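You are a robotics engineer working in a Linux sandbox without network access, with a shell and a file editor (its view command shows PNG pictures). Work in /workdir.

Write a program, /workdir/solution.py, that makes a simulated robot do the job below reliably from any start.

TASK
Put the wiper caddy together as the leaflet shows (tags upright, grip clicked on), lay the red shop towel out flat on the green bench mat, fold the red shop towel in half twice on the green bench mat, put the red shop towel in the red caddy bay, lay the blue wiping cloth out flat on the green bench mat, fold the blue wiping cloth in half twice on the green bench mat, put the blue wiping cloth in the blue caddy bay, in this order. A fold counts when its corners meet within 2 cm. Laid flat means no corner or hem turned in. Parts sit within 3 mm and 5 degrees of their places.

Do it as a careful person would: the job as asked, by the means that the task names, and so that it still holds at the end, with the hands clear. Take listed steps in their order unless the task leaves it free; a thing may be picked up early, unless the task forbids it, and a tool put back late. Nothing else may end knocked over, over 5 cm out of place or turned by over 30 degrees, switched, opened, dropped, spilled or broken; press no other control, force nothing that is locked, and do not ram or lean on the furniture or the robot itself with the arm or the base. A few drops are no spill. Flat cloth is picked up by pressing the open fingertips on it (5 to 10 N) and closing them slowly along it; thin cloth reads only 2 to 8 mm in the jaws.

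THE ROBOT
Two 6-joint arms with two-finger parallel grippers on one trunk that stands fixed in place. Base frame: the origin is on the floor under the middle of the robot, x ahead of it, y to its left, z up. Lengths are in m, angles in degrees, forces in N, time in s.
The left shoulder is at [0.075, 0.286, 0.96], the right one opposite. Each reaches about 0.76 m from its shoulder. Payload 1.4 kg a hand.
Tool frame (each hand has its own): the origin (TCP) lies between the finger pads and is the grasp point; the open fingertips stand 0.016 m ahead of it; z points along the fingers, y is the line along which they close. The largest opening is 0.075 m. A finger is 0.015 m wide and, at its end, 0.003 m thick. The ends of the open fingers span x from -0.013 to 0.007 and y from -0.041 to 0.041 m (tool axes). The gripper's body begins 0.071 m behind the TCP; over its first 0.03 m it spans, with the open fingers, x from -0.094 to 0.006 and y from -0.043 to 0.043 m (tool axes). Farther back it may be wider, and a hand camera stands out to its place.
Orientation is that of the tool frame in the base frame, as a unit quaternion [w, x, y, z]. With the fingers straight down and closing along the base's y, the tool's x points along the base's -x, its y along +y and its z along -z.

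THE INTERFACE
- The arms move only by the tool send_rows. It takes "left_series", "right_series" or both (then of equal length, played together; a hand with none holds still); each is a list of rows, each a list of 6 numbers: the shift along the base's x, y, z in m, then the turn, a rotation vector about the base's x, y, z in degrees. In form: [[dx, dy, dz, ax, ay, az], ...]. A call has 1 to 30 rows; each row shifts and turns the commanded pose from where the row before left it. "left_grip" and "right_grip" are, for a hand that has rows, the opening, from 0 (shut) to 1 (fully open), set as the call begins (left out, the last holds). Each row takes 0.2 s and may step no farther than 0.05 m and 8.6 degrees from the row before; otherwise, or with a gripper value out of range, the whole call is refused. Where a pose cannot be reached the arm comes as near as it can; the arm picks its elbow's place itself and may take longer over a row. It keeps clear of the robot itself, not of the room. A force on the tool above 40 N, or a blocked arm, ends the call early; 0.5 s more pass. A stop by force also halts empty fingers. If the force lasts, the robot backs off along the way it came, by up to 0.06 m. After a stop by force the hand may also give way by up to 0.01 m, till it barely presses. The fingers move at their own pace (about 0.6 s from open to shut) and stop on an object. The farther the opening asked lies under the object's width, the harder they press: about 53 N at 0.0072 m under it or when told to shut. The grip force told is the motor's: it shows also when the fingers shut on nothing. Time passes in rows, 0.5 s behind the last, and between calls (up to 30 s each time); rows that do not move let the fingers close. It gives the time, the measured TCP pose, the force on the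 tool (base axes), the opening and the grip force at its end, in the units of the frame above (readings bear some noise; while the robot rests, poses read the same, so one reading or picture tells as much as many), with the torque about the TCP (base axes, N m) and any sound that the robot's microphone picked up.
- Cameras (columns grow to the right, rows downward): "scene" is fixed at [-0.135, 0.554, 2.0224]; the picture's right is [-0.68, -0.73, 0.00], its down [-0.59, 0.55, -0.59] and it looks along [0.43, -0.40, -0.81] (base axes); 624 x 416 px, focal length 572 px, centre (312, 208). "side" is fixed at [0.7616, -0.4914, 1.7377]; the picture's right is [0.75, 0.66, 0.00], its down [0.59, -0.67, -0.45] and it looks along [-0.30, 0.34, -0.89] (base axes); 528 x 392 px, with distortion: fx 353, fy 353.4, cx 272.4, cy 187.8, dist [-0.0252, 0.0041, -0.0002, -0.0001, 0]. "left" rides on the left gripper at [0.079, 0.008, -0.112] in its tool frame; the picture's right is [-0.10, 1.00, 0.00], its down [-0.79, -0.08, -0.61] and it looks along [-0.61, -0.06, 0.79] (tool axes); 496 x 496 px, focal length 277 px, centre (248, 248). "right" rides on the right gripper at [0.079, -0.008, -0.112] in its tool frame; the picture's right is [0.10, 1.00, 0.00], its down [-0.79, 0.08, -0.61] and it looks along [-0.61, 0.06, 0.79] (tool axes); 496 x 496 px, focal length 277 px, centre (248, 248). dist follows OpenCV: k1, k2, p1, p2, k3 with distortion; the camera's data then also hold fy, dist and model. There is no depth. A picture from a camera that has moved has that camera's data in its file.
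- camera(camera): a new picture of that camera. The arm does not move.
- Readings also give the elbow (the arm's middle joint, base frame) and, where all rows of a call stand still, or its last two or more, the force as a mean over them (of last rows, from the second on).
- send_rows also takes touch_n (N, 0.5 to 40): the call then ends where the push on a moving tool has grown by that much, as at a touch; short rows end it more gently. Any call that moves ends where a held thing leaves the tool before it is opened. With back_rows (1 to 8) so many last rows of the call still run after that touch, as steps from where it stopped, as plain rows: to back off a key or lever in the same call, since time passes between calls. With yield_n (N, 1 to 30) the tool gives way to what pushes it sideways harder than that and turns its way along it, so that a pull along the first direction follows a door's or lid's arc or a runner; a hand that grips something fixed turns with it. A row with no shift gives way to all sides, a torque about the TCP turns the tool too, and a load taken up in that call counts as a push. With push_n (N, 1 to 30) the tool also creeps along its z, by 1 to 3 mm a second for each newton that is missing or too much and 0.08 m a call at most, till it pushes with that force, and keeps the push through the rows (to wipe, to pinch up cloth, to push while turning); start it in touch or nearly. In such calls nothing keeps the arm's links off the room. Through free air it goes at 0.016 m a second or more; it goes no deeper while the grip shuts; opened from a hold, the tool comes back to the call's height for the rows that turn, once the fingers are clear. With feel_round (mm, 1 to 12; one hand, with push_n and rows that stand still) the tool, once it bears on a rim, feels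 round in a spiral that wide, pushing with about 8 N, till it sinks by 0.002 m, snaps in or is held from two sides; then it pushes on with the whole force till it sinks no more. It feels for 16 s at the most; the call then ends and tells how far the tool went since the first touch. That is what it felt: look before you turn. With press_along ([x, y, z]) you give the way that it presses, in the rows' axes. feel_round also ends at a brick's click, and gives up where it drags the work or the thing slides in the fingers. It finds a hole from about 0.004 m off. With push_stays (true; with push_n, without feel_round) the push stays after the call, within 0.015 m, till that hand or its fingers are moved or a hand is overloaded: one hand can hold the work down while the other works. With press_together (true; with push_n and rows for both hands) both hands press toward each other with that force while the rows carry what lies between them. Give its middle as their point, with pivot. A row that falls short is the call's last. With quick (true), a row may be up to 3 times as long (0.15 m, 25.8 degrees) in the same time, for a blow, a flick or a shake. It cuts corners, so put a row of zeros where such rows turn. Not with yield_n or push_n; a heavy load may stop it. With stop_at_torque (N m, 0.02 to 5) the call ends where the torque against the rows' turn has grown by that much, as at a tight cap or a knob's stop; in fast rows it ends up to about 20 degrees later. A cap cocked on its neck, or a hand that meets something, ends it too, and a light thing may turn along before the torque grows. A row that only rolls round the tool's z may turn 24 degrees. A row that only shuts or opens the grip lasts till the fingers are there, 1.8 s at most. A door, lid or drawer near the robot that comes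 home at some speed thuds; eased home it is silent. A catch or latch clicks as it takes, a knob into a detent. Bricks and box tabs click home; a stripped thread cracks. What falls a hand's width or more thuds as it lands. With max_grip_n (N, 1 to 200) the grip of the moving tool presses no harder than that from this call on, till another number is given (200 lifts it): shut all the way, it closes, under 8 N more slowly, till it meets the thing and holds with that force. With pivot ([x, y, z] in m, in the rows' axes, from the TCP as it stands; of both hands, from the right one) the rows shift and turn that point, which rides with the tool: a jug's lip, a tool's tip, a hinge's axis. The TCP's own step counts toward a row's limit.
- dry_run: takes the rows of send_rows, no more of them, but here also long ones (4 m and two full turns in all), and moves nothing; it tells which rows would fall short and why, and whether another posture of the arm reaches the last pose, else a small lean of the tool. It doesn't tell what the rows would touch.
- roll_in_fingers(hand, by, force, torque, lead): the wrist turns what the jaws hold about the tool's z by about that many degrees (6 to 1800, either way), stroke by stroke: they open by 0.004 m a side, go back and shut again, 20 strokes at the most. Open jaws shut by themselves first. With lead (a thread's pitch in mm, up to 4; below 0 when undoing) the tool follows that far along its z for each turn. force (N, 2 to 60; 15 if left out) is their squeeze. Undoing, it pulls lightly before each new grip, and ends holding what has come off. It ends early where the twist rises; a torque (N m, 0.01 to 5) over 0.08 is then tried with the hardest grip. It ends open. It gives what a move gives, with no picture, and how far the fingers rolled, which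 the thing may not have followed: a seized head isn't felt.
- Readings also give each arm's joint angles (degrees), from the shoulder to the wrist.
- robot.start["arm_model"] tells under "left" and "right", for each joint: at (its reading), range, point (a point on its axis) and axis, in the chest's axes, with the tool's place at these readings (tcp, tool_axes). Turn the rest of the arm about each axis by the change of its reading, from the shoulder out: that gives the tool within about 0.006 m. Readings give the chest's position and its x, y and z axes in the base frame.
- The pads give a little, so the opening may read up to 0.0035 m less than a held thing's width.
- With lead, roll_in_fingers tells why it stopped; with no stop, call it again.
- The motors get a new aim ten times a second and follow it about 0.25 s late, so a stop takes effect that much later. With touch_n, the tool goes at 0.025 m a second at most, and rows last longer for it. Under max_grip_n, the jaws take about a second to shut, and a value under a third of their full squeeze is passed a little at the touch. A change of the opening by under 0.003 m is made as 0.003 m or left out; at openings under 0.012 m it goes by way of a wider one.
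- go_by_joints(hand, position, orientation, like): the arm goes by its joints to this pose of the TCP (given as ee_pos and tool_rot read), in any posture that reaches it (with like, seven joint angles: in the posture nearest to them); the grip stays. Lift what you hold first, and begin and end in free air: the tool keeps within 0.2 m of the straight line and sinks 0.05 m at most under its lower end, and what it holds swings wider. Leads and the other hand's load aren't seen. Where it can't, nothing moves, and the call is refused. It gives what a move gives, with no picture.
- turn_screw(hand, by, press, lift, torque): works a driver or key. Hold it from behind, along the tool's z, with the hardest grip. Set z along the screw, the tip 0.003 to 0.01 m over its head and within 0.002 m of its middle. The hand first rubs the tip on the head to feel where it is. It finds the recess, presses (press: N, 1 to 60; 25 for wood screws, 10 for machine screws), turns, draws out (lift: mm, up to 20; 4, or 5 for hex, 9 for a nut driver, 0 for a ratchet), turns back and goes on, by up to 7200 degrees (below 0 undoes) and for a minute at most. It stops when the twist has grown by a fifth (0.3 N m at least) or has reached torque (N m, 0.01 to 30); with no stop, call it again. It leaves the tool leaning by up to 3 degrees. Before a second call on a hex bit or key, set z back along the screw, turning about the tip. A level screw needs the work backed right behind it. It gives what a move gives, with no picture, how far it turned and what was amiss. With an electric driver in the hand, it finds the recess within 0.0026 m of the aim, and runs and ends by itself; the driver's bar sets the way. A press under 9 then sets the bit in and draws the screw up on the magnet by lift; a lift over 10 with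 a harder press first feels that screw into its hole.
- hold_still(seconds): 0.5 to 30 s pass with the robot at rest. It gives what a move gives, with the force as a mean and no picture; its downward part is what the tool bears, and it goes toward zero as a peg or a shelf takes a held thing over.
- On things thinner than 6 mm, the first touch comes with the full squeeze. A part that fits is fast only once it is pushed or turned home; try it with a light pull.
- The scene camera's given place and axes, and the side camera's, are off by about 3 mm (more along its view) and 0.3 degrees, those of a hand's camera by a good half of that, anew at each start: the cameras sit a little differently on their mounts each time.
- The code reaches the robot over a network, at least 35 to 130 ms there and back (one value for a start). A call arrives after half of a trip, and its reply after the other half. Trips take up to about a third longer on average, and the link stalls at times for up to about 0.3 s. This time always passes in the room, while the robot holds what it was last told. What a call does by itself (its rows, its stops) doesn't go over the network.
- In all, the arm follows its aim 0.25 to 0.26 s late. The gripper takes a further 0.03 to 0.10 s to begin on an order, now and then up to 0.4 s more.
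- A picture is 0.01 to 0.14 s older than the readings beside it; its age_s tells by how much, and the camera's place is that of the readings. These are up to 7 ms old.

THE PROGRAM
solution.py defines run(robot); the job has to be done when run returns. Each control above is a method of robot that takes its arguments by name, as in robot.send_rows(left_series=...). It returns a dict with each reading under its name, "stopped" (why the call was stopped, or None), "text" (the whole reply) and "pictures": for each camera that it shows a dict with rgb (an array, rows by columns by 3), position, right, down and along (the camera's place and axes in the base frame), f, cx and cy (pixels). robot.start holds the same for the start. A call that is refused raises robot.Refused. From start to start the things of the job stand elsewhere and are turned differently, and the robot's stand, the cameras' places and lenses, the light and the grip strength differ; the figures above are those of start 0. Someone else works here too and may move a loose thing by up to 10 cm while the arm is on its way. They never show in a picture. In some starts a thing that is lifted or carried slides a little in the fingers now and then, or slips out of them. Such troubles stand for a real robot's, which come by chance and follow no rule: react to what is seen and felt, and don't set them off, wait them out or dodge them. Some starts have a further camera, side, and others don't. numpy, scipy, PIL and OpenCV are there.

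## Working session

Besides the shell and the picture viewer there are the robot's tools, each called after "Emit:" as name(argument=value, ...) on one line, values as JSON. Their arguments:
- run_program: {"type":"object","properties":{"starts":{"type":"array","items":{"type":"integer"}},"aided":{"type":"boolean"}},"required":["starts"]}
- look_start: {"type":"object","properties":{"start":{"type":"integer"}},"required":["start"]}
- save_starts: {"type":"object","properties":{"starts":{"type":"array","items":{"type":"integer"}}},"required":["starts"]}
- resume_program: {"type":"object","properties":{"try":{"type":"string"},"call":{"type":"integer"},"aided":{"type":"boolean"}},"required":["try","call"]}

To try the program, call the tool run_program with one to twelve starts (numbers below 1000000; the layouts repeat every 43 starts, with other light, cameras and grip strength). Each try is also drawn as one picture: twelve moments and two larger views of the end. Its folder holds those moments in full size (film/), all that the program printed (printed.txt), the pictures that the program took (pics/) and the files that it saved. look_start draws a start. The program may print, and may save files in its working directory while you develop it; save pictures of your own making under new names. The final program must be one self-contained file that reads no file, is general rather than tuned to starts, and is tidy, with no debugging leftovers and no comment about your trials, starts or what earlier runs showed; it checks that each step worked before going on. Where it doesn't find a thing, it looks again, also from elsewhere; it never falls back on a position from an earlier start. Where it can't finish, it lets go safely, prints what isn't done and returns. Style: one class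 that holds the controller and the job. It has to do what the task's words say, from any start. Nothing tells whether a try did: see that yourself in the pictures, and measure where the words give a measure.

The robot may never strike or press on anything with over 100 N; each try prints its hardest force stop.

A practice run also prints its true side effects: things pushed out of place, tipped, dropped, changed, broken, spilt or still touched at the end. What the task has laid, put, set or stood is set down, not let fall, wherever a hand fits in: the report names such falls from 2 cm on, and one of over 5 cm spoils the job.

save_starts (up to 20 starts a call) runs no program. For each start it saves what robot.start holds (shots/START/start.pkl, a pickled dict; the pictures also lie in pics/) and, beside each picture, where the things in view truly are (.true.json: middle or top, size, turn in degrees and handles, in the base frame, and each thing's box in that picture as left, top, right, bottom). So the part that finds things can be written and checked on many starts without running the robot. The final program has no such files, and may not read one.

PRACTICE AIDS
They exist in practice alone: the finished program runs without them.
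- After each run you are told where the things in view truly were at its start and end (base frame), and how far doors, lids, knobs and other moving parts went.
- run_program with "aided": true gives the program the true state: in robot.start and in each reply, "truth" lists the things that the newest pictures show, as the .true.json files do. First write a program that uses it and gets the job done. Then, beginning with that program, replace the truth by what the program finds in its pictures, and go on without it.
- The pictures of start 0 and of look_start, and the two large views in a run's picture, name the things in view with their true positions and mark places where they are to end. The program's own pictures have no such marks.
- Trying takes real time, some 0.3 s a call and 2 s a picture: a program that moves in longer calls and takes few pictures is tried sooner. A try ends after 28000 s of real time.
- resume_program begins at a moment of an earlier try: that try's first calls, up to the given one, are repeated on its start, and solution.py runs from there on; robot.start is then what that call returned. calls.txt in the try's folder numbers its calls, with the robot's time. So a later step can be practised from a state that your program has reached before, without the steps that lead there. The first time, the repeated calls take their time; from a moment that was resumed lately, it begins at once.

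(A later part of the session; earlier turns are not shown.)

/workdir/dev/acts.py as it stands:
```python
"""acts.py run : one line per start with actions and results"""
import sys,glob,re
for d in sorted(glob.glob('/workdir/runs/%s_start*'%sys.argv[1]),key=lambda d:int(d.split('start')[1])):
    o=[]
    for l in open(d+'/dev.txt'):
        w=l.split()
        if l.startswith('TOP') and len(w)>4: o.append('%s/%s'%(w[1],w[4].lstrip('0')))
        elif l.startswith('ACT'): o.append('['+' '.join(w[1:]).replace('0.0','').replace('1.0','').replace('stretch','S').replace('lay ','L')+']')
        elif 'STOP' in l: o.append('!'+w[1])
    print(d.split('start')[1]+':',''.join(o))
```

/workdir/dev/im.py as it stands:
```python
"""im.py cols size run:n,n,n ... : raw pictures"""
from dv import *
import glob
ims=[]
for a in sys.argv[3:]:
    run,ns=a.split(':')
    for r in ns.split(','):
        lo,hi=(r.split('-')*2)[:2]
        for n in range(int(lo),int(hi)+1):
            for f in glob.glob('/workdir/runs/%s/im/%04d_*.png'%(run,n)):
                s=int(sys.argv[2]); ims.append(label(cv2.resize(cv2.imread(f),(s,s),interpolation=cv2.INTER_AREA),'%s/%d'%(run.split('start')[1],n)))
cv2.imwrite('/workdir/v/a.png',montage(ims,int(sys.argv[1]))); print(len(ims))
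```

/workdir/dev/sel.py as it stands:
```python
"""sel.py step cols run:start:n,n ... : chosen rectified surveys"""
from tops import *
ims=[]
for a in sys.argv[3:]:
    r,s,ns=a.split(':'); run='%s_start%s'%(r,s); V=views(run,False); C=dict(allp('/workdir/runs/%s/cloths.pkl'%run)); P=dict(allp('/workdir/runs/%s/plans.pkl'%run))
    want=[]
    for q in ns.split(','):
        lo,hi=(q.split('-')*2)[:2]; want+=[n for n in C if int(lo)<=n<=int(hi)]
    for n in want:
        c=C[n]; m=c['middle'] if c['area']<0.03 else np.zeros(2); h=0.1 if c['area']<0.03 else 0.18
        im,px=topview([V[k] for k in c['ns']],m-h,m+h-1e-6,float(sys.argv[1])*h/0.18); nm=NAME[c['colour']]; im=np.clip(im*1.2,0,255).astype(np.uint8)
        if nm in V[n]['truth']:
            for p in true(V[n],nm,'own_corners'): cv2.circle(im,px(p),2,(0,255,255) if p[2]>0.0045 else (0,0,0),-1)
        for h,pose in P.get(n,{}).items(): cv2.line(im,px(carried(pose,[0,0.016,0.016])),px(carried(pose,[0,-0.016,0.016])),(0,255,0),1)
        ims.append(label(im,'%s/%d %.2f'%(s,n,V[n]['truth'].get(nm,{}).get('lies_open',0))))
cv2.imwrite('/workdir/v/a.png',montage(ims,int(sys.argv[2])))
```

Emit:
run_program(starts=[0,1,2,3,8,16,17,18,19,21,25,28], aided=true)

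```text
start 0: the program crashed; ended at 108 s after 54 calls; force stops 0; side effects: wp blue is still touched; picture: runs/043_start0/film.png
truly, at the start (base frame, m): divider middle [0.343, -0.488, 0.788], turned -26.0 degrees; red tag middle [0.505, -0.484, 0.781], turned -14.0 degrees; blue tag middle [0.684, -0.457, 0.781], turned 1.0 degrees; carry grip middle [0.725, -0.234, 0.753], turned 82.0 degrees; red shop towel middle [0.385, 0.367, 0.757], its own corners [[0.421, 0.393, 0.741], [0.484, 0.347, 0.751], [0.322, 0.344, 0.741], [0.343, 0.448, 0.748]], 26% lying open; green bench mat top [0.425, 0.0, 0.742], turned -90.0 degrees; red caddy bay top [0.368, -0.305, 0.744], turned -90.0 degrees; blue wiping cloth middle [0.598, 0.36, 0.759], its own corners [[0.52, 0.364, 0.741], [0.518, 0.301, 0.741], [0.587, 0.279, 0.753], [0.63, 0.467, 0.741]], 23% lying open; blue caddy bay top [0.562, -0.305, 0.744], turned -90.0 degrees; divider stand middle [0.343, -0.488, 0.753], turned -26.0 degrees; first tag stand middle [0.505, -0.484, 0.753], turned -14.0 degrees; wiper caddy middle [0.465, -0.301, 0.765], turned -90.0 degrees
truly, at the end (base frame, m): divider middle [0.343, -0.488, 0.788], turned -26.0 degrees; red tag middle [0.505, -0.484, 0.781], turned -14.0 degrees; blue tag middle [0.684, -0.457, 0.781], turned 1.0 degrees; carry grip middle [0.725, -0.234, 0.753], turned 82.0 degrees; red shop towel middle [0.385, 0.367, 0.757], its own corners [[0.421, 0.393, 0.741], [0.484, 0.347, 0.751], [0.322, 0.344, 0.741], [0.343, 0.448, 0.748]], 26% lying open; green bench mat top [0.425, 0.0, 0.742], turned -90.0 degrees; red caddy bay top [0.368, -0.305, 0.744], turned -90.0 degrees; blue wiping cloth middle [0.335, 0.018, 0.76], its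 own corners [[0.41, 0.073, 0.748], [0.44, 0.017, 0.77], [0.315, -0.067, 0.748], [0.369, 0.045, 0.766]], 18% lying open; blue caddy bay top [0.562, -0.305, 0.744], turned -90.0 degrees; wiper caddy middle [0.465, -0.301, 0.765], turned -90.0 degrees; leaflet middle [0.744, 0.055, 0.873], turned -86.0 degrees; divider stand middle [0.343, -0.488, 0.753], turned -26.0 degrees
Traceback (most recent call last):
  File "solution.py", line 1848, in run
    body(j,col,420,s)
    ~~~~^^^^^^^^^^^^^
  File "solution.py", line 1860, in body
    handled=j.lay_out(*plan) if plan else j.draw_out(cloth)
            ~~~~~~~~~^^^^^^^
  File "solution.py", line 1825, in lay_out
    self.follow([step(landing - 0.004, 0.001, 0, -0.008)] + [step(landing - 0.004, 0, 0, -0.008, self.wipe)] * (self.wipe > 0), speed=0.04)
                                                            ~~~~~~~~~~~~~~~~~~~~~~~~~~~~~~~~~~~~~~~~~~~~~~~~~^~~~~~~~~~~~~~~~~
TypeError: can't multiply sequence by non-int of type 'numpy.bool'

start 1: the program crashed; ended at 154 s after 88 calls; force stops 0; side effects: wp red is still touched; picture: runs/043_start1/film.png
truly, at the start (base frame, m): divider middle [0.368, -0.459, 0.788], turned -1.0 degrees; red tag middle [0.524, -0.501, 0.781], turned 30.0 degrees; blue tag middle [0.659, -0.488, 0.781], turned -4.0 degrees; carry grip middle [0.763, -0.277, 0.753], turned 112.0 degrees; red shop towel middle [0.36, 0.344, 0.76], its own corners [[0.394, 0.365, 0.741], [0.454, 0.318, 0.752], [0.294, 0.315, 0.741], [0.316, 0.417, 0.741]], 24% lying open; green bench mat top [0.425, 0.0, 0.742], turned -90.0 degrees; red caddy bay top [0.368, -0.305, 0.744], turned -90.0 degrees; blue wiping cloth middle [0.564, 0.319, 0.759], its own corners [[0.501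, 0.311, 0.741], [0.533, 0.231, 0.744], [0.567, 0.224, 0.75], [0.559, 0.442, 0.741]], 22% lying open; blue caddy bay top [0.562, -0.305, 0.744], turned -90.0 degrees; divider stand middle [0.368, -0.459, 0.753], turned -1.0 degrees; first tag stand middle [0.524, -0.501, 0.753], turned 30.0 degrees; wiper caddy middle [0.465, -0.301, 0.765], turned -90.0 degrees
truly, at the end (base frame, m): divider middle [0.368, -0.459, 0.788], turned -1.0 degrees; red tag middle [0.524, -0.501, 0.781], turned 30.0 degrees; blue tag middle [0.659, -0.488, 0.781], turned -4.0 degrees; carry grip middle [0.763, -0.277, 0.753], turned 112.0 degrees; red shop towel middle [0.436, -0.009, 0.752], its own corners [[0.536, 0.108, 0.752], [0.536, -0.137, 0.754], [0.349, -0.088, 0.743], [0.29, 0.103, 0.744]], 69% lying open; green bench mat top [0.425, 0.0, 0.742], turned -90.0 degrees; red caddy bay top [0.368, -0.305, 0.744], turned -90.0 degrees; blue wiping cloth middle [0.564, 0.319, 0.759], its own corners [[0.501, 0.311, 0.741], [0.533, 0.231, 0.744], [0.567, 0.224, 0.75], [0.559, 0.442, 0.741]], 22% lying open; blue caddy bay top [0.562, -0.305, 0.744], turned -90.0 degrees; wiper caddy middle [0.465, -0.301, 0.765], turned -90.0 degrees; leaflet middle [0.773, 0.06, 0.873], turned -104.0 degrees; divider stand middle [0.368, -0.459, 0.753], turned -1.0 degrees; first tag stand middle [0.524, -0.501, 0.753], turned 30.0 degrees; second tag stand middle [0.659, -0.488, 0.753], turned -4.0 degrees
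Traceback (most recent call last):
  File "solution.py", line 1848, in run
    body(j,col,420,s)
    ~~~~^^^^^^^^^^^^^
  File "solution.py", line 1860, in body
    handled=j.lay_out(*plan) if plan else j.draw_out(cloth)
            ~~~~~~~~~^^^^^^^
  File "solution.py", line 1825, in lay_out
    self.follow([step(landing - 0.004, 0.001, 0, -0.008)] + [step(landing - 0.004, 0, 0, -0.008, self.wipe)] * (self.wipe > 0), speed=0.04)
                                                            ~~~~~~~~~~~~~~~~~~~~~~~~~~~~~~~~~~~~~~~~~~~~~~~~~^~~~~~~~~~~~~~~~~
TypeError: can't multiply sequence by non-int of type 'numpy.bool'

start 2: the program crashed; ended at 123 s after 63 calls; force stops 0; side effects: wp blue is still touched; picture: runs/043_start2/film.png
truly, at the start (base frame, m): divider middle [0.369, -0.472, 0.788], turned 8.0 degrees; red tag middle [0.52, -0.451, 0.781], turned -5.0 degrees; blue tag middle [0.63, -0.497, 0.781], turned -30.0 degrees; carry grip middle [0.631, -0.025, 0.753], turned 78.0 degrees; red shop towel middle [0.363, 0.287, 0.758], its own corners [[0.396, 0.308, 0.741], [0.455, 0.256, 0.748], [0.286, 0.293, 0.741], [0.32, 0.357, 0.741]], 25% lying open; green bench mat top [0.425, 0.0, 0.742], turned -90.0 degrees; red caddy bay top [0.368, -0.305, 0.744], turned -90.0 degrees; blue wiping cloth middle [0.584, 0.342, 0.76], its own corners [[0.513, 0.322, 0.741], [0.56, 0.25, 0.741], [0.622, 0.306, 0.78], [0.595, 0.464, 0.741]], 24% lying open; blue caddy bay top [0.562, -0.305, 0.744], turned -90.0 degrees; divider stand middle [0.369, -0.472, 0.753], turned 8.0 degrees; wiper caddy middle [0.465, -0.301, 0.765], turned -90.0 degrees; first tag stand middle [0.52, -0.451, 0.753], turned -5.0 degrees; second tag stand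 middle [0.63, -0.497, 0.753], turned -30.0 degrees
truly, at the end (base frame, m): divider middle [0.369, -0.472, 0.788], turned 8.0 degrees; red tag middle [0.52, -0.451, 0.781], turned -5.0 degrees; blue tag middle [0.63, -0.497, 0.781], turned -30.0 degrees; carry grip middle [0.631, -0.025, 0.753], turned 78.0 degrees; red shop towel middle [0.363, 0.287, 0.758], its own corners [[0.396, 0.308, 0.741], [0.455, 0.256, 0.748], [0.286, 0.293, 0.741], [0.32, 0.357, 0.741]], 25% lying open; green bench mat top [0.425, 0.0, 0.742], turned -90.0 degrees; red caddy bay top [0.368, -0.305, 0.744], turned -90.0 degrees; blue wiping cloth middle [0.474, 0.024, 0.757], its own corners [[0.355, -0.028, 0.75], [0.434, 0.136, 0.754], [0.438, 0.043, 0.743], [0.505, -0.109, 0.744]], 34% lying open; blue caddy bay top [0.562, -0.305, 0.744], turned -90.0 degrees; wiper caddy middle [0.465, -0.301, 0.765], turned -90.0 degrees; leaflet middle [0.827, -0.129, 0.873], turned -83.0 degrees; first tag stand middle [0.52, -0.451, 0.753], turned -5.0 degrees; divider stand middle [0.369, -0.472, 0.753], turned 8.0 degrees; second tag stand middle [0.63, -0.497, 0.753], turned -30.0 degrees
Traceback (most recent call last):
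  File "solution.py", line 1848, in run
    body(j,col,420,s)
    ~~~~^^^^^^^^^^^^^
  File "solution.py", line 1860, in body
    handled=j.lay_out(*plan) if plan else j.draw_out(cloth)
            ~~~~~~~~~^^^^^^^
  File "solution.py", line 1825, in lay_out
    self.follow([step(landing - 0.004, 0.001, 0, -0.008)] + [step(landing - 0.004, 0, 0, -0.008, self.wipe)] * (self.wipe > 0), speed=0.04)
                                                            ~~~~~~~~~~~~~~~~~~~~~~~~~~~~~~~~~~~~~~~~~~~~~~~~~^~~~~~~~~~~~~~~~~
TypeError: can't multiply sequence by non-int of type 'numpy.bool'

start 3: the program crashed; ended at 104 s after 52 calls; force stops 0; side effects: wp red is still touched; picture: runs/043_start3/film.png
truly, at the start (base frame, m): divider middle [0.36, -0.461, 0.788], turned -4.0 degrees; red tag middle [0.521, -0.457, 0.781], turned -16.0 degrees; blue tag middle [0.749, -0.404, 0.781], turned 30.0 degrees; carry grip middle [0.669, -0.062, 0.753], turned 90.0 degrees; red shop towel middle [0.381, 0.362, 0.757], its own corners [[0.43, 0.372, 0.741], [0.438, 0.295, 0.744], [0.29, 0.392, 0.741], [0.349, 0.449, 0.745]], 25% lying open; green bench mat top [0.425, 0.0, 0.742], turned -90.0 degrees; red caddy bay top [0.368, -0.305, 0.744], turned -90.0 degrees; blue wiping cloth middle [0.616, 0.372, 0.757], its own corners [[0.545, 0.348, 0.741], [0.612, 0.284, 0.742], [0.605, 0.264, 0.768], [0.583, 0.48, 0.741]], 23% lying open; blue caddy bay top [0.562, -0.305, 0.744], turned -90.0 degrees; divider stand middle [0.36, -0.461, 0.753], turned -4.0 degrees; first tag stand middle [0.521, -0.457, 0.753], turned -16.0 degrees; wiper caddy middle [0.465, -0.301, 0.765], turned -90.0 degrees
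truly, at the end (base frame, m): divider middle [0.36, -0.461, 0.788], turned -4.0 degrees; red tag middle [0.521, -0.457, 0.781], turned -16.0 degrees; blue tag middle [0.749, -0.404, 0.781], turned 30.0 degrees; carry grip middle [0.669, -0.062, 0.753], turned 90.0 degrees; red shop towel middle [0.446, 0.03, 0.752], its own corners [[0.547, -0.1, 0.743], [0.291, -0.043, 0.745], [0.399, 0.116, 0.743], [0.442, 0.092, 0.743]], 58% lying open; green bench mat top [0.425, 0.0, 0.742], turned -90.0 degrees; red caddy bay top [0.368, -0.305, 0.744], turned -90.0 degrees; blue wiping cloth middle [0.616, 0.372, 0.757], its own corners [[0.545, 0.348, 0.741], [0.612, 0.284, 0.742], [0.605, 0.264, 0.768], [0.583, 0.48, 0.741]], 23% lying open; blue caddy bay top [0.562, -0.305, 0.744], turned -90.0 degrees; wiper caddy middle [0.465, -0.301, 0.765], turned -90.0 degrees; leaflet middle [0.832, -0.051, 0.873], turned -81.0 degrees; first tag stand middle [0.521, -0.457, 0.753], turned -16.0 degrees; second tag stand middle [0.749, -0.404, 0.753], turned 30.0 degrees; divider stand middle [0.36, -0.461, 0.753], turned -4.0 degrees
Traceback (most recent call last):
  File "solution.py", line 1848, in run
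    body(j,col,420,s)
    ~~~~^^^^^^^^^^^^^
  File "solution.py", line 1860, in body
    handled=j.lay_out(*plan) if plan else j.draw_out(cloth)
            ~~~~~~~~~^^^^^^^
  File "solution.py", line 1825, in lay_out
    self.follow([step(landing - 0.004, 0.001, 0, -0.008)] + [step(landing - 0.004, 0, 0, -0.008, self.wipe)] * (self.wipe > 0), speed=0.04)
                                                            ~~~~~~~~~~~~~~~~~~~~~~~~~~~~~~~~~~~~~~~~~~~~~~~~~^~~~~~~~~~~~~~~~~
TypeError: can't multiply sequence by non-int of type 'numpy.bool'

start 8: the program crashed; ended at 99 s after 52 calls; force stops 0; side effects: wp blue is still touched; picture: runs/043_start8/film.png
truly, at the start (base frame, m): divider middle [0.316, -0.516, 0.788], turned 8.0 degrees; red tag middle [0.477, -0.509, 0.781], turned 0.0 degrees; blue tag middle [0.571, -0.541, 0.781], turned 6.0 degrees; carry grip middle [0.58, -0.158, 0.753], turned 60.0 degrees; red shop towel middle [0.347, 0.328, 0.757], its own corners [[0.381, 0.34, 0.742], [0.442, 0.296, 0.762], [0.252, 0.266, 0.741], [0.276, 0.393, 0.742]], 28% lying open; green bench mat top [0.375, -0.05, 0.742], turned -90.0 degrees; red caddy bay top [0.318, -0.355, 0.744], turned -90.0 degrees; blue wiping cloth middle [0.556, 0.261, 0.759], its own corners [[0.481, 0.242, 0.741], [0.541, 0.163, 0.741], [0.58, 0.223, 0.791], [0.52, 0.379, 0.741]], 25% lying open; blue caddy bay top [0.512, -0.355, 0.744], turned -90.0 degrees; wiper caddy middle [0.415, -0.351, 0.765], turned -90.0 degrees; divider stand middle [0.316, -0.516, 0.753], turned 8.0 degrees; first tag stand middle [0.477, -0.509, 0.753], turned 0.0 degrees; second tag stand middle [0.571, -0.541, 0.753], turned 6.0 degrees
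truly, at the end (base frame, m): divider middle [0.316, -0.516, 0.788], turned 8.0 degrees; red tag middle [0.477, -0.509, 0.781], turned 0.0 degrees; blue tag middle [0.571, -0.541, 0.781], turned 6.0 degrees; carry grip middle [0.58, -0.158, 0.753], turned 60.0 degrees; red shop towel middle [0.347, 0.328, 0.757], its own corners [[0.381, 0.34, 0.742], [0.442, 0.296, 0.762], [0.252, 0.266, 0.741], [0.276, 0.393, 0.742]], 28% lying open; green bench mat top [0.375, -0.05, 0.742], turned -90.0 degrees; red caddy bay top [0.318, -0.355, 0.744], turned -90.0 degrees; blue wiping cloth middle [0.339, -0.043, 0.752], its own corners [[0.402, -0.145, 0.744], [0.325, -0.162, 0.743], [0.434, 0.05, 0.747], [0.361, 0.064, 0.743]], 39% lying open; blue caddy bay top [0.512, -0.355, 0.744], turned -90.0 degrees; wiper caddy middle [0.415, -0.351, 0.765], turned -90.0 degrees; divider stand middle [0.316, -0.516, 0.753], turned 8.0 degrees; first tag stand middle [0.477, -0.509, 0.753], turned 0.0 degrees
Traceback (most recent call last):
  File "solution.py", line 1848, in run
    body(j,col,420,s)
    ~~~~^^^^^^^^^^^^^
  File "solution.py", line 1860, in body
    handled=j.lay_out(*plan) if plan else j.draw_out(cloth)
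            ~~~~~~~~~^^^^^^^
  File "solution.py", line 1825, in lay_out
    self.follow([step(landing - 0.004, 0.001, 0, -0.008)] + [step(landing - 0.004, 0, 0, -0.008, self.wipe)] * (self.wipe > 0), speed=0.04)
                                                            ~~~~~~~~~~~~~~~~~~~~~~~~~~~~~~~~~~~~~~~~~~~~~~~~~^~~~~~~~~~~~~~~~~
TypeError: can't multiply sequence by non-int of type 'numpy.bool'

start 16: the program crashed; ended at 136 s after 70 calls; force stops 0; side effects: wp blue is still touched; picture: runs/043_start16/film.png
truly, at the start (base frame, m): divider middle [0.347, -0.5, 0.788], turned -6.0 degrees; red tag middle [0.522, -0.461, 0.781], turned -8.0 degrees; blue tag middle [0.747, -0.422, 0.781], turned -24.0 degrees; carry grip middle [0.632, -0.074, 0.753], turned -98.0 degrees; red shop towel middle [0.388, 0.307, 0.761], its own corners [[0.415, 0.32, 0.741], [0.474, 0.269, 0.751], [0.316, 0.315, 0.741], [0.346, 0.376, 0.742]], 25% lying open; green bench mat top [0.425, 0.0, 0.742], turned -90.0 degrees; red caddy bay top [0.368, -0.305, 0.744], turned -90.0 degrees; blue wiping cloth middle [0.578, 0.328, 0.762], its own corners [[0.511, 0.318, 0.741], [0.573, 0.254, 0.744], [0.602, 0.239, 0.741], [0.564, 0.438, 0.741]], 21% lying open; blue caddy bay top [0.562, -0.305, 0.744], turned -90.0 degrees; divider stand middle [0.347, -0.5, 0.753], turned -6.0 degrees; first tag stand middle [0.522, -0.461, 0.753], turned -8.0 degrees; wiper caddy middle [0.465, -0.301, 0.765], turned -90.0 degrees
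truly, at the end (base frame, m): divider middle [0.347, -0.5, 0.788], turned -6.0 degrees; red tag middle [0.522, -0.461, 0.781], turned -8.0 degrees; blue tag middle [0.747, -0.422, 0.781], turned -24.0 degrees; carry grip middle [0.632, -0.074, 0.753], turned -98.0 degrees; red shop towel middle [0.388, 0.307, 0.761], its own corners [[0.415, 0.32, 0.741], [0.474, 0.269, 0.751], [0.316, 0.315, 0.741], [0.346, 0.376, 0.742]], 25% lying open; green bench mat top [0.425, 0.0, 0.742], turned -90.0 degrees; red caddy bay top [0.368, -0.305, 0.744], turned -90.0 degrees; blue wiping cloth middle [0.38, -0.001, 0.753], its own corners [[0.427, -0.119, 0.765], [0.393, -0.06, 0.758], [0.286, 0.16, 0.756], [0.532, 0.048, 0.743]], 60% lying open; blue caddy bay top [0.562, -0.305, 0.744], turned -90.0 degrees; wiper caddy middle [0.465, -0.301, 0.765], turned -90.0 degrees; divider stand middle [0.347, -0.5, 0.753], turned -6.0 degrees; first tag stand middle [0.522, -0.461, 0.753], turned -8.0 degrees
Traceback (most recent call last):
  File "solution.py", line 1848, in run
    body(j,col,420,s)
    ~~~~^^^^^^^^^^^^^
  File "solution.py", line 1860, in body
    handled=j.lay_out(*plan) if plan else j.draw_out(cloth)
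            ~~~~~~~~~^^^^^^^
  File "solution.py", line 1825, in lay_out
    self.follow([step(landing - 0.004, 0.001, 0, -0.008)] + [step(landing - 0.004, 0, 0, -0.008, self.wipe)] * (self.wipe > 0), speed=0.04)
                                                            ~~~~~~~~~~~~~~~~~~~~~~~~~~~~~~~~~~~~~~~~~~~~~~~~~^~~~~~~~~~~~~~~~~
TypeError: can't multiply sequence by non-int of type 'numpy.bool'

start 17: the program crashed; ended at 109 s after 55 calls; force stops 0; side effects: wp red is still touched; picture: runs/043_start17/film.png
truly, at the start (base frame, m): divider middle [0.376, -0.501, 0.788], turned -17.0 degrees; red tag middle [0.531, -0.478, 0.781], turned 6.0 degrees; blue tag middle [0.7, -0.463, 0.781], turned 10.0 degrees; carry grip middle [0.645, -0.106, 0.753], turned -87.0 degrees; red shop towel middle [0.342, 0.254, 0.758], its own corners [[0.38, 0.272, 0.741], [0.436, 0.223, 0.749], [0.245, 0.226, 0.741], [0.275, 0.318, 0.744]], 26% lying open; green bench mat top [0.425, 0.0, 0.742], turned -90.0 degrees; red caddy bay top [0.368, -0.305, 0.744], turned -90.0 degrees; blue wiping cloth middle [0.619, 0.35, 0.759], its own corners [[0.548, 0.334, 0.741], [0.597, 0.254, 0.741], [0.64, 0.32, 0.79], [0.618, 0.489, 0.741]], 27% lying open; blue caddy bay top [0.562, -0.305, 0.744], turned -90.0 degrees; divider stand middle [0.376, -0.501, 0.753], turned -17.0 degrees; wiper caddy middle [0.465, -0.301, 0.765], turned -90.0 degrees; first tag stand middle [0.531, -0.478, 0.753], turned 6.0 degrees
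truly, at the end (base frame, m): divider middle [0.376, -0.501, 0.788], turned -17.0 degrees; red tag middle [0.531, -0.478, 0.781], turned 6.0 degrees; blue tag middle [0.7, -0.463, 0.781], turned 10.0 degrees; carry grip middle [0.645, -0.106, 0.753], turned -87.0 degrees; red shop towel middle [0.365, 0.012, 0.753], its own corners [[0.374, -0.074, 0.743], [0.387, -0.125, 0.743], [0.514, 0.089, 0.751], [0.293, 0.125, 0.743]], 53% lying open; green bench mat top [0.425, 0.0, 0.742], turned -90.0 degrees; red caddy bay top [0.368, -0.305, 0.744], turned -90.0 degrees; blue wiping cloth middle [0.619, 0.35, 0.759], its own corners [[0.548, 0.334, 0.741], [0.597, 0.254, 0.741], [0.64, 0.32, 0.79], [0.618, 0.489, 0.741]], 27% lying open; blue caddy bay top [0.562, -0.305, 0.744], turned -90.0 degrees; wiper caddy middle [0.465, -0.301, 0.765], turned -90.0 degrees; divider stand middle [0.376, -0.501, 0.753], turned -17.0 degrees; first tag stand middle [0.531, -0.478, 0.753], turned 6.0 degrees
Traceback (most recent call last):
  File "solution.py", line 1848, in run
    body(j,col,420,s)
    ~~~~^^^^^^^^^^^^^
  File "solution.py", line 1860, in body
    handled=j.lay_out(*plan) if plan else j.draw_out(cloth)
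            ~~~~~~~~~^^^^^^^
  File "solution.py", line 1825, in lay_out
    self.follow([step(landing - 0.004, 0.001, 0, -0.008)] + [step(landing - 0.004, 0, 0, -0.008, self.wipe)] * (self.wipe > 0), speed=0.04)
                                                            ~~~~~~~~~~~~~~~~~~~~~~~~~~~~~~~~~~~~~~~~~~~~~~~~~^~~~~~~~~~~~~~~~~
TypeError: can't multiply sequence by non-int of type 'numpy.bool'

start 18: the program crashed; ended at 90 s after 51 calls; force stops 0; side effects: wp blue is still touched; picture: runs/043_start18/film.png
truly, at the start (base frame, m): divider middle [0.362, -0.498, 0.788], turned -31.0 degrees; red tag middle [0.521, -0.488, 0.781], turned -33.0 degrees; blue tag middle [0.64, -0.473, 0.781], turned 18.0 degrees; carry grip middle [0.648, -0.059, 0.753], turned -90.0 degrees; red shop towel middle [0.395, 0.256, 0.758], its own corners [[0.43, 0.291, 0.741], [0.494, 0.235, 0.744], [0.296, 0.227, 0.741], [0.336, 0.323, 0.745]], 26% lying open; green bench mat top [0.425, 0.0, 0.742], turned -90.0 degrees; red caddy bay top [0.368, -0.305, 0.744], turned -90.0 degrees; blue wiping cloth middle [0.618, 0.336, 0.76], its own corners [[0.556, 0.306, 0.741], [0.622, 0.258, 0.741], [0.618, 0.234, 0.741], [0.581, 0.462, 0.741]], 27% lying open; blue caddy bay top [0.562, -0.305, 0.744], turned -90.0 degrees; divider stand middle [0.362, -0.498, 0.753], turned -31.0 degrees; first tag stand middle [0.521, -0.488, 0.753], turned -33.0 degrees; wiper caddy middle [0.465, -0.301, 0.765], turned -90.0 degrees; second tag stand middle [0.64, -0.473, 0.753], turned 18.0 degrees
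truly, at the end (base frame, m): divider middle [0.362, -0.498, 0.788], turned -31.0 degrees; red tag middle [0.521, -0.488, 0.781], turned -33.0 degrees; blue tag middle [0.64, -0.473, 0.781], turned 18.0 degrees; carry grip middle [0.648, -0.059, 0.753], turned -90.0 degrees; red shop towel middle [0.395, 0.256, 0.758], its own corners [[0.43, 0.291, 0.741], [0.494, 0.235, 0.744], [0.296, 0.227, 0.741], [0.336, 0.323, 0.745]], 26% lying open; green bench mat top [0.425, 0.0, 0.742], turned -90.0 degrees; red caddy bay top [0.368, -0.305, 0.744], turned -90.0 degrees; blue wiping cloth middle [0.371, 0.036, 0.75], its own corners [[0.528, -0.02, 0.752], [0.312, -0.128, 0.744], [0.397, 0.098, 0.744], [0.429, 0.137, 0.743]], 60% lying open; blue caddy bay top [0.562, -0.305, 0.744], turned -90.0 degrees; wiper caddy middle [0.465, -0.301, 0.765], turned -90.0 degrees; divider stand middle [0.362, -0.498, 0.753], turned -31.0 degrees; first tag stand middle [0.521, -0.488, 0.753], turned -33.0 degrees
Traceback (most recent call last):
  File "solution.py", line 1848, in run
    body(j,col,420,s)
    ~~~~^^^^^^^^^^^^^
  File "solution.py", line 1860, in body
    handled=j.lay_out(*plan) if plan else j.draw_out(cloth)
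            ~~~~~~~~~^^^^^^^
  File "solution.py", line 1825, in lay_out
    self.follow([step(landing - 0.004, 0.001, 0, -0.008)] + [step(landing - 0.004, 0, 0, -0.008, self.wipe)] * (self.wipe > 0), speed=0.04)
                                                            ~~~~~~~~~~~~~~~~~~~~~~~~~~~~~~~~~~~~~~~~~~~~~~~~~^~~~~~~~~~~~~~~~~
TypeError: can't multiply sequence by non-int of type 'numpy.bool'

start 19: the program crashed; ended at 185 s after 91 calls; force stops 0; side effects: wp red is still touched; picture: runs/043_start19/film.png
truly, at the start (base frame, m): divider middle [0.359, -0.495, 0.788], turned -15.0 degrees; red tag middle [0.511, -0.503, 0.781], turned 9.0 degrees; blue tag middle [0.621, -0.5, 0.781], turned -18.0 degrees; carry grip middle [0.723, -0.252, 0.753], turned 149.0 degrees; red shop towel middle [0.368, 0.379, 0.76], its own corners [[0.397, 0.371, 0.741], [0.423, 0.304, 0.751], [0.291, 0.421, 0.741], [0.366, 0.458, 0.741]], 23% lying open; green bench mat top [0.425, 0.0, 0.742], turned -90.0 degrees; red caddy bay top [0.368, -0.305, 0.744], turned -90.0 degrees; blue wiping cloth middle [0.607, 0.29, 0.761], its own corners [[0.536, 0.251, 0.741], [0.594, 0.199, 0.741], [0.589, 0.2, 0.749], [0.591, 0.415, 0.741]], 25% lying open; blue caddy bay top [0.562, -0.305, 0.744], turned -90.0 degrees; divider stand middle [0.359, -0.495, 0.753], turned -15.0 degrees; first tag stand middle [0.511, -0.503, 0.753], turned 9.0 degrees; wiper caddy middle [0.465, -0.301, 0.765], turned -90.0 degrees; second tag stand middle [0.621, -0.5, 0.753], turned -18.0 degrees; leaflet middle [0.753, 0.069, 0.873], turned -98.0 degrees
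truly, at the end (base frame, m): divider middle [0.359, -0.495, 0.788], turned -15.0 degrees; red tag middle [0.511, -0.503, 0.781], turned 9.0 degrees; blue tag middle [0.621, -0.5, 0.781], turned -18.0 degrees; carry grip middle [0.723, -0.252, 0.753], turned 149.0 degrees; red shop towel middle [0.367, 0.009, 0.753], its own corners [[0.465, 0.133, 0.748], [0.294, 0.067, 0.745], [0.358, -0.131, 0.743], [0.479, 0.007, 0.756]], 45% lying open; green bench mat top [0.425, 0.0, 0.742], turned -90.0 degrees; red caddy bay top [0.368, -0.305, 0.744], turned -90.0 degrees; blue wiping cloth middle [0.607, 0.29, 0.761], its own corners [[0.536, 0.251, 0.741], [0.594, 0.199, 0.741], [0.589, 0.2, 0.749], [0.591, 0.415, 0.741]], 25% lying open; blue caddy bay top [0.562, -0.305, 0.744], turned -90.0 degrees; wiper caddy middle [0.465, -0.301, 0.765], turned -90.0 degrees; divider stand middle [0.359, -0.495, 0.753], turned -15.0 degrees; leaflet middle [0.753, 0.069, 0.873], turned -98.0 degrees
Traceback (most recent call last):
  File "solution.py", line 1848, in run
    body(j,col,420,s)
    ~~~~^^^^^^^^^^^^^
  File "solution.py", line 1860, in body
    handled=j.lay_out(*plan) if plan else j.draw_out(cloth)
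            ~~~~~~~~~^^^^^^^
  File "solution.py", line 1825, in lay_out
    self.follow([step(landing - 0.004, 0.001, 0, -0.008)] + [step(landing - 0.004, 0, 0, -0.008, self.wipe)] * (self.wipe > 0), speed=0.04)
                                                            ~~~~~~~~~~~~~~~~~~~~~~~~~~~~~~~~~~~~~~~~~~~~~~~~~^~~~~~~~~~~~~~~~~
TypeError: can't multiply sequence by non-int of type 'numpy.bool'

start 21: the program crashed; ended at 92 s after 51 calls; force stops 0; side effects: wp red is still touched; picture: runs/043_start21/film.png
truly, at the start (base frame, m): divider middle [0.361, -0.483, 0.788], turned 2.0 degrees; red tag middle [0.528, -0.46, 0.781], turned 3.0 degrees; blue tag middle [0.497, -0.539, 0.781], turned 24.0 degrees; carry grip middle [0.667, -0.129, 0.753], turned 82.0 degrees; red shop towel middle [0.335, 0.342, 0.76], its own corners [[0.377, 0.363, 0.741], [0.421, 0.295, 0.749], [0.246, 0.35, 0.741], [0.299, 0.415, 0.741]], 29% lying open; green bench mat top [0.425, 0.0, 0.742], turned -90.0 degrees; red caddy bay top [0.368, -0.305, 0.744], turned -90.0 degrees; blue wiping cloth middle [0.563, 0.36, 0.765], its own corners [[0.504, 0.358, 0.741], [0.537, 0.272, 0.748], [0.594, 0.306, 0.741], [0.555, 0.475, 0.741]], 19% lying open; blue caddy bay top [0.562, -0.305, 0.744], turned -90.0 degrees; divider stand middle [0.361, -0.483, 0.753], turned 2.0 degrees; second tag stand middle [0.497, -0.539, 0.753], turned 24.0 degrees; first tag stand middle [0.528, -0.46, 0.753], turned 3.0 degrees; wiper caddy middle [0.465, -0.301, 0.765], turned -90.0 degrees; return spring middle [0.435, -0.853, 0.746], turned -90.0 degrees; spacer sleeve middle [0.429, -0.94, 0.77], turned -90.0 degrees
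truly, at the end (base frame, m): divider middle [0.361, -0.483, 0.788], turned 2.0 degrees; red tag middle [0.528, -0.46, 0.781], turned 3.0 degrees; blue tag middle [0.497, -0.539, 0.781], turned 24.0 degrees; carry grip middle [0.667, -0.129, 0.753], turned 82.0 degrees; red shop towel middle [0.453, 0.017, 0.756], its own corners [[0.455, 0.039, 0.756], [0.526, 0.093, 0.764], [0.526, -0.135, 0.791], [0.301, -0.049, 0.743]], 52% lying open; green bench mat top [0.425, 0.0, 0.742], turned -90.0 degrees; red caddy bay top [0.368, -0.305, 0.744], turned -90.0 degrees; blue wiping cloth middle [0.563, 0.36, 0.765], its own corners [[0.504, 0.358, 0.741], [0.537, 0.272, 0.748], [0.594, 0.306, 0.741], [0.555, 0.475, 0.741]], 19% lying open; blue caddy bay top [0.562, -0.305, 0.744], turned -90.0 degrees; wiper caddy middle [0.465, -0.301, 0.765], turned -90.0 degrees; leaflet middle [0.814, -0.117, 0.873], turned -87.0 degrees; first tag stand middle [0.528, -0.46, 0.753], turned 3.0 degrees; divider stand middle [0.361, -0.483, 0.753], turned 2.0 degrees
Traceback (most recent call last):
  File "solution.py", line 1848, in run
    body(j,col,420,s)
    ~~~~^^^^^^^^^^^^^
  File "solution.py", line 1860, in body
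    handled=j.lay_out(*plan) if plan else j.draw_out(cloth)
            ~~~~~~~~~^^^^^^^
  File "solution.py", line 1825, in lay_out
    self.follow([step(landing - 0.004, 0.001, 0, -0.008)] + [step(landing - 0.004, 0, 0, -0.008, self.wipe)] * (self.wipe > 0), speed=0.04)
                                                            ~~~~~~~~~~~~~~~~~~~~~~~~~~~~~~~~~~~~~~~~~~~~~~~~~^~~~~~~~~~~~~~~~~
TypeError: can't multiply sequence by non-int of type 'numpy.bool'

start 25: the program crashed; ended at 142 s after 76 calls; force stops 0; side effects: wp red is still touched; picture: runs/043_start25/film.png
truly, at the start (base frame, m): divider middle [0.299, -0.62, 0.788], turned -2.0 degrees; red tag middle [0.466, -0.648, 0.781], turned 16.0 degrees; blue tag middle [0.569, -0.656, 0.781], turned -9.0 degrees; carry grip middle [0.683, -0.477, 0.753], turned -32.0 degrees; red shop towel middle [0.307, 0.226, 0.758], its own corners [[0.351, 0.25, 0.741], [0.395, 0.189, 0.747], [0.206, 0.239, 0.741], [0.276, 0.302, 0.743]], 25% lying open; green bench mat top [0.375, -0.15, 0.742], turned -90.0 degrees; red caddy bay top [0.318, -0.455, 0.744], turned -90.0 degrees; blue wiping cloth middle [0.528, 0.186, 0.758], its own corners [[0.465, 0.168, 0.741], [0.54, 0.091, 0.742], [0.527, 0.085, 0.759], [0.496, 0.288, 0.741]], 23% lying open; blue caddy bay top [0.512, -0.455, 0.744], turned -90.0 degrees; divider stand middle [0.299, -0.62, 0.753], turned -2.0 degrees; wiper caddy middle [0.415, -0.451, 0.765], turned -90.0 degrees; first tag stand middle [0.466, -0.648, 0.753], turned 16.0 degrees
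truly, at the end (base frame, m): divider middle [0.299, -0.62, 0.788], turned -2.0 degrees; red tag middle [0.466, -0.648, 0.781], turned 16.0 degrees; blue tag middle [0.569, -0.656, 0.781], turned -9.0 degrees; carry grip middle [0.683, -0.477, 0.753], turned -32.0 degrees; red shop towel middle [0.372, -0.145, 0.752], its own corners [[0.494, -0.056, 0.743], [0.458, -0.28, 0.743], [0.248, -0.265, 0.744], [0.272, -0.071, 0.76]], 73% lying open; green bench mat top [0.375, -0.15, 0.742], turned -90.0 degrees; red caddy bay top [0.318, -0.455, 0.744], turned -90.0 degrees; blue wiping cloth middle [0.528, 0.186, 0.758], its own corners [[0.465, 0.168, 0.741], [0.54, 0.091, 0.742], [0.527, 0.085, 0.759], [0.496, 0.288, 0.741]], 23% lying open; blue caddy bay top [0.512, -0.455, 0.744], turned -90.0 degrees; wiper caddy middle [0.415, -0.451, 0.765], turned -90.0 degrees; divider stand middle [0.299, -0.62, 0.753], turned -2.0 degrees
Traceback (most recent call last):
  File "solution.py", line 1848, in run
    body(j,col,420,s)
    ~~~~^^^^^^^^^^^^^
  File "solution.py", line 1860, in body
    handled=j.lay_out(*plan) if plan else j.draw_out(cloth)
            ~~~~~~~~~^^^^^^^
  File "solution.py", line 1825, in lay_out
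    self.follow([step(landing - 0.004, 0.001, 0, -0.008)] + [step(landing - 0.004, 0, 0, -0.008, self.wipe)] * (self.wipe > 0), speed=0.04)
                                                            ~~~~~~~~~~~~~~~~~~~~~~~~~~~~~~~~~~~~~~~~~~~~~~~~~^~~~~~~~~~~~~~~~~
TypeError: can't multiply sequence by non-int of type 'numpy.bool'

start 28: the program crashed; ended at 125 s after 67 calls; force stops 0; side effects: wp blue is still touched; picture: runs/043_start28/film.png
truly, at the start (base frame, m): divider middle [0.354, -0.472, 0.788], turned 20.0 degrees; red tag middle [0.53, -0.485, 0.781], turned 10.0 degrees; blue tag middle [0.641, -0.478, 0.781], turned 5.0 degrees; carry grip middle [0.646, -0.051, 0.753], turned 96.0 degrees; red shop towel middle [0.33, 0.334, 0.755], its own corners [[0.39, 0.343, 0.741], [0.423, 0.262, 0.75], [0.245, 0.337, 0.741], [0.293, 0.409, 0.741]], 33% lying open; green bench mat top [0.425, 0.0, 0.742], turned -90.0 degrees; red caddy bay top [0.368, -0.305, 0.744], turned -90.0 degrees; blue wiping cloth middle [0.542, 0.362, 0.757], its own corners [[0.471, 0.375, 0.741], [0.509, 0.274, 0.741], [0.483, 0.285, 0.785], [0.562, 0.489, 0.741]], 28% lying open; blue caddy bay top [0.562, -0.305, 0.744], turned -90.0 degrees; divider stand middle [0.354, -0.472, 0.753], turned 20.0 degrees; wiper caddy middle [0.465, -0.301, 0.765], turned -90.0 degrees; first tag stand middle [0.53, -0.485, 0.753], turned 10.0 degrees
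truly, at the end (base frame, m): divider middle [0.354, -0.472, 0.788], turned 20.0 degrees; red tag middle [0.53, -0.485, 0.781], turned 10.0 degrees; blue tag middle [0.641, -0.478, 0.781], turned 5.0 degrees; carry grip middle [0.646, -0.051, 0.753], turned 96.0 degrees; red shop towel middle [0.33, 0.334, 0.755], its own corners [[0.39, 0.343, 0.741], [0.423, 0.262, 0.75], [0.245, 0.337, 0.741], [0.293, 0.409, 0.741]], 33% lying open; green bench mat top [0.425, 0.0, 0.742], turned -90.0 degrees; red caddy bay top [0.368, -0.305, 0.744], turned -90.0 degrees; blue wiping cloth middle [0.482, 0.023, 0.759], its own corners [[0.354, 0.029, 0.747], [0.505, 0.091, 0.743], [0.379, 0.049, 0.748], [0.485, -0.119, 0.781]], 32% lying open; blue caddy bay top [0.562, -0.305, 0.744], turned -90.0 degrees; wiper caddy middle [0.465, -0.301, 0.765], turned -90.0 degrees; leaflet middle [0.795, -0.054, 0.873], turned -85.0 degrees; first tag stand middle [0.53, -0.485, 0.753], turned 10.0 degrees; second tag stand middle [0.641, -0.478, 0.753], turned 5.0 degrees; divider stand middle [0.354, -0.472, 0.753], turned 20.0 degrees
Traceback (most recent call last):
  File "solution.py", line 1848, in run
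    body(j,col,420,s)
    ~~~~^^^^^^^^^^^^^
  File "solution.py", line 1860, in body
    handled=j.lay_out(*plan) if plan else j.draw_out(cloth)
            ~~~~~~~~~^^^^^^^
  File "solution.py", line 1825, in lay_out
    self.follow([step(landing - 0.004, 0.001, 0, -0.008)] + [step(landing - 0.004, 0, 0, -0.008, self.wipe)] * (self.wipe > 0), speed=0.04)
                                                            ~~~~~~~~~~~~~~~~~~~~~~~~~~~~~~~~~~~~~~~~~~~~~~~~~^~~~~~~~~~~~~~~~~
TypeError: can't multiply sequence by non-int of type 'numpy.bool'
```

```bash
cd /workdir; python3 dev/acts.py 043
```

```text
0: 30/.2342/.18[LE 0 -]
1: 28/.2440/.41[LB 0 ]61/.62[LE 0 -]80/.59[LD 0 ]
2: 30/.2442/.13[LE 0 0]53/.22[LD 0 ]
3: 28/.2540/.33[LD 0 ]
8: 30/.2542/.28[LE 0 -]
16: 28/.2142/.37[LG 0 ]59/.33[LD 0 -]
17: 28/.2640/.36[LD 0 -]
18: 30/.2742/.44[LE 0 -]
19: 28/.2340/.31[LB 0 -]55/.86[S 1]65/.95[LE 2 ]79/.78[LD 0 -]!pinch!follow
21: 30/.2942/.23[LD 0 ]
25: 28/.2540/.25[LB 0 ]58/.36[LE 0 -]!pinch!pinch!follow
28: 30/.2842/.24[LG 0 -]56/.24[LD 0 ]
```

```bash
cd /workdir; grep -h -A1 STOP runs/043_start{19,25}/dev.txt | cut -c1-330; grep -h width runs/043_start{1,19,25}/dev.txt | cut -c1-50; cd dev; python3 sel.py 0.0015 6 043:19:55,65,79 043:1:61,80 043:25:58
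```

```text
83 pinch 2r 4s t=166 | l [-125.8, -42.5, 38.0] e[-1.5, 1.6, -3.7] F[-0.5, 0.6, -0.2] op 0.0/16  STOP stopped in row 2 (left hand): the held thing left the tool; the commanded pose is now the measured one
    >> ['stopped in row 2 (left hand): the held thing left the tool; the commanded pose is now the measured one']
--
88 follow 11r 9s t=179 | l [88.5, 73.6, 330.9] e[19.6, -9.5, 12.2] F[-3.8, 0.2, -2.9] op 2.6/5 | r [65.5, -49.0, 339.7] e[1.3, 9.9, 21.1] F[-1.3, -0.2, -1.5] op 2.2/11  STOP None
    >> ['right hand out of reach, approached as far as the arm can: row 11 (row 11: joint 4 at its end (1 is at the shoulder); short by 0.013 m and 2.0 degrees)']
--
62 pinch 2r 9s t=118 | r [102.1, -63.2, 32.9] e[-4.9, 1.1, -7.3] F[-0.6, 0.0, 0.6] op 0.0/20  STOP stopped in row 2 (right hand): the held thing left the tool; the commanded pose is now the measured one
    >> ['stopped in row 2 (right hand): the held thing left the tool; the commanded pose is now the measured one']
--
66 pinch 2r 5s t=124 | r [103.0, -61.9, 35.4] e[-4.0, 2.6, -4.7] F[-0.8, -0.5, -0.8] op 0.0/42  STOP stopped in row 2 (right hand): the held thing left the tool; the commanded pose is now the measured one
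    >> ['stopped in row 2 (right hand): the held thing left the tool; the commanded pose is now the measured one']
--
71 follow 9r 4s t=132 | l [8.3, 42.3, 89.8] e[-90.9, -44.6, -244.0] F[-0.1, -0.7, 0.0] op 2.3/45 | r [104.3, -63.1, 88.2] e[8.9, -14.5, -242.6] F[0.4, 0.3, -0.4] op 2.0/51  STOP None
    >> ['left hand out of reach, approached as far as the arm can: row 1 (row 1: the arm would meet the other arm; short by 0.025 m and 0.0 degrees)']
PINCH width 0.26 [0.0022, 0.0019] 1.0 {'left': np.
PINCH width 0.21 [0.0019, 0.0038] 1.0 {'left': np.
PINCH width 0.212 [0.0019, 0.0016] -1.0 {'left': n
PINCH width 0.203 [0.0022, 0.0022] 1.0 {'left': np
PINCH width 0.156 [0.0026, 0.0022] -1.0 {'left': n
PINCH width 0.212 [0.0041, 0.002] 1.0 {'left': np.
PINCH width 0.185 [0.002, 0.0017] -1.0 {'left': np
```

View /workdir/v/a.png

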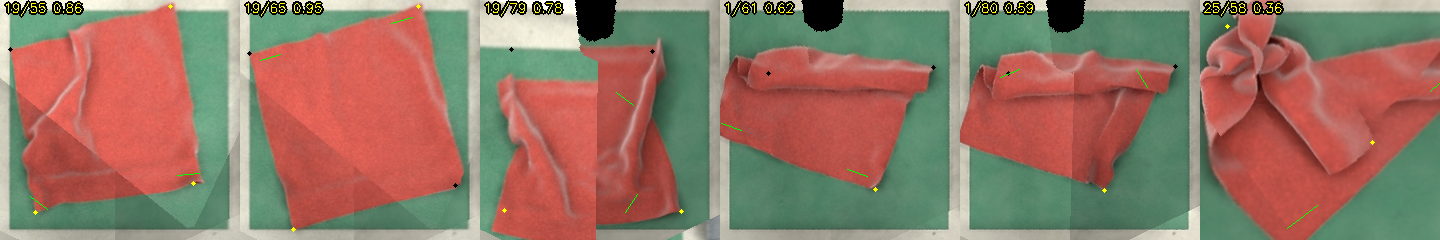

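```bash
cd /workdir; grep -h "look" runs/043_start19/dev.txt | tail -6; grep -h "^7[4-7] " runs/043_start19/dev.txt | cut -c1-220; grep -h "^6[2-9] \|^7[0-3] " runs/043_start1/dev.txt | cut -c1-200; grep -h " look " runs/04[23]_*/dev.txt | awk '$1>30' | python3 -c "
import sys,re,numpy as np
a=[[int(l.split()[4])]+[float(x) for g in re.findall(r'\[(.*?)\]',l)[:2] for x in g.split()] for l in sys.stdin]; a=np.array(a); m=np.abs(a[:,1:4]).max(1); r=np.abs(a[:,4:]).max(1); print(len(a),np.percentile(m,[50,90,99,100]),np.percentile(r,[50,90,99,100]),np.percentile(a[:,0],[0,1,10,50]))"; cd dev; python3 im.py 4 330 043_start19:64,78,79
```

```text
55 look left support 208 innov [-0.   1.7  0.6] [ 0.02 -0.05  0.22] caddy [  40.2 -304.9] 0.01
62 look left support 256 innov [-0.4 -0.6  1.1] [-0.07 -0.08 -0.18] caddy [  40.2 -305.4] 0.01
63 look right support 362 innov [-0.2 -0.2 -0.3] [-0.04  0.04  0.14] caddy [  39.9 -305. ] 0.01
65 look left support 200 innov [0.1 0.6 0.6] [-0.02 -0.13  0.04] caddy [  40.3 -304.7] 0.08
78 look left support 2 innov [-1.2  0.7 -1.2] [ 0.08  0.3  -0.01] caddy [  40.3 -304.7] 0.08
79 look right support 380 innov [ 0.  -0.9 -0. ] [ 0.05  0.13 -0.09] caddy [  40.1 -304.9] 0.02
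74 follow 6r 7s t=144 | l [93.1, 108.3, 21.0] e[7.0, -7.9, 21.1] F[-1.8, -0.1, 4.9] op 2.2/51 | r [98.3, -90.5, 27.6] e[10.6, 6.6, 20.7] F[1.2, -0.1, 5.9] op 2.2/45  
75 follow 3r 5s t=145 | l [94.1, 103.5, 22.6] e[4.3, -27.9, 22.0] F[0.1, -3.7, 6.3] op 44.2/0 | r [96.9, -102.3, 23.5] e[6.2, 8.8, 15.7] F[0.7, 1.4, 4.3] op 44.5/0  
76 follow 5r 4s t=146 | l [96.1, 100.4, 106.1] e[1.8, -3.2, 3.7] F[-3.3, 1.5, -1.5] op 44.5/0 | r [95.8, -103.4, 102.4] e[-1.1, -1.1, -1.1] F[-4.0, -2.0, -0.4] op 44.2/0  
77 survey 9r 2s t=149 | l [-127.8, 128.2, 331.7] e[2.0, -2.2, 2.0] F[1.9, -1.4, 1.5] op 0.0/38 | r [-128.7, -132.1, 328.9] e[0.5, -1.1, -1.1] F[0.3, -0.9, -1.4] op 0.0/35  
62 pinch 10r 5s t=110 | l [-11.2, 158.2, 34.0] e[1.7, -3.2, 2.5] F[-0.2, 0.2, 0.9] op 35.9/0 | r [-79.9, -28.1, 32.1] e[0.9, 0.6, 0.1] F[-0.5, 0.3, 0.3] op 35.9/0 {'max_grip_n': 200} 
63 press 6r 7s t=112 | l [-17.4, 164.3, 15.6] e[5.4, -5.2, 13.0] F[1.2, -0.8, 6.0] op 35.9/0 | r [-80.3, -29.6, 20.3] e[4.6, 7.4, 16.8] F[-1.4, 0.6, 6.7] op 35.9/0  
64 pinch 1r 10s t=114 | l [-19.6, 160.1, 15.7] e[2.5, -10.4, 13.1] F[0.3, -1.2, 5.1] op 0.0/41 | r [-77.0, -23.5, 20.5] e[7.8, 13.6, 16.9] F[-0.6, 1.3, 5.6] op 2.2/42  
65 pinch 1r 4s t=115 | l [-17.9, 160.5, 39.3] e[-5.7, -0.8, -1.1] F[0.9, 1.5, -0.4] op 0.0/41  
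66 pinch 3r 6s t=116 | l [-12.1, 160.3, 37.1] e[0.6, -1.5, 5.4] F[0.2, -0.2, -0.2] op 42.1/0 {'max_grip_n': 200} 
67 press 6r 10s t=118 | l [-14.6, 161.4, 15.1] e[7.2, -6.2, 15.7] F[0.4, -0.9, 6.7] op 42.1/0  
68 pinch 1r 9s t=119 | l [-15.9, 160.8, 15.3] e[5.6, -7.1, 15.8] F[-0.4, -1.0, 5.4] op 0.0/41  
69 pinch 2r 6s t=120 | l [-16.5, 162.5, 41.0] e[-4.6, 0.6, 0.6] F[0.8, -0.4, 0.7] op 0.0/42  
70 pinch 3r 6s t=122 | l [-12.4, 160.9, 36.3] e[0.3, -1.3, 4.7] F[0.6, -0.4, -0.2] op 48.3/0 {'max_grip_n': 200} 
71 press 6r 9s t=123 | l [-15.2, 162.4, 15.1] e[6.2, -5.1, 14.8] F[-1.0, -1.2, 5.9] op 48.3/0  
72 pinch 1r 6s t=125 | l [-16.4, 162.5, 15.4] e[4.9, -4.9, 14.9] F[1.0, -0.4, 6.1] op 0.0/42  
73 pinch 1r 4s t=126 | l [-15.8, 162.2, 40.4] e[-4.0, -0.0, 0.0] F[2.5, -0.6, 0.0] op 0.0/42  
385 [0.6   1.2   2.228 4.3  ] [0.12   0.21   0.3416 0.82  ] [  2.   195.12 237.   277.  ]
2
```

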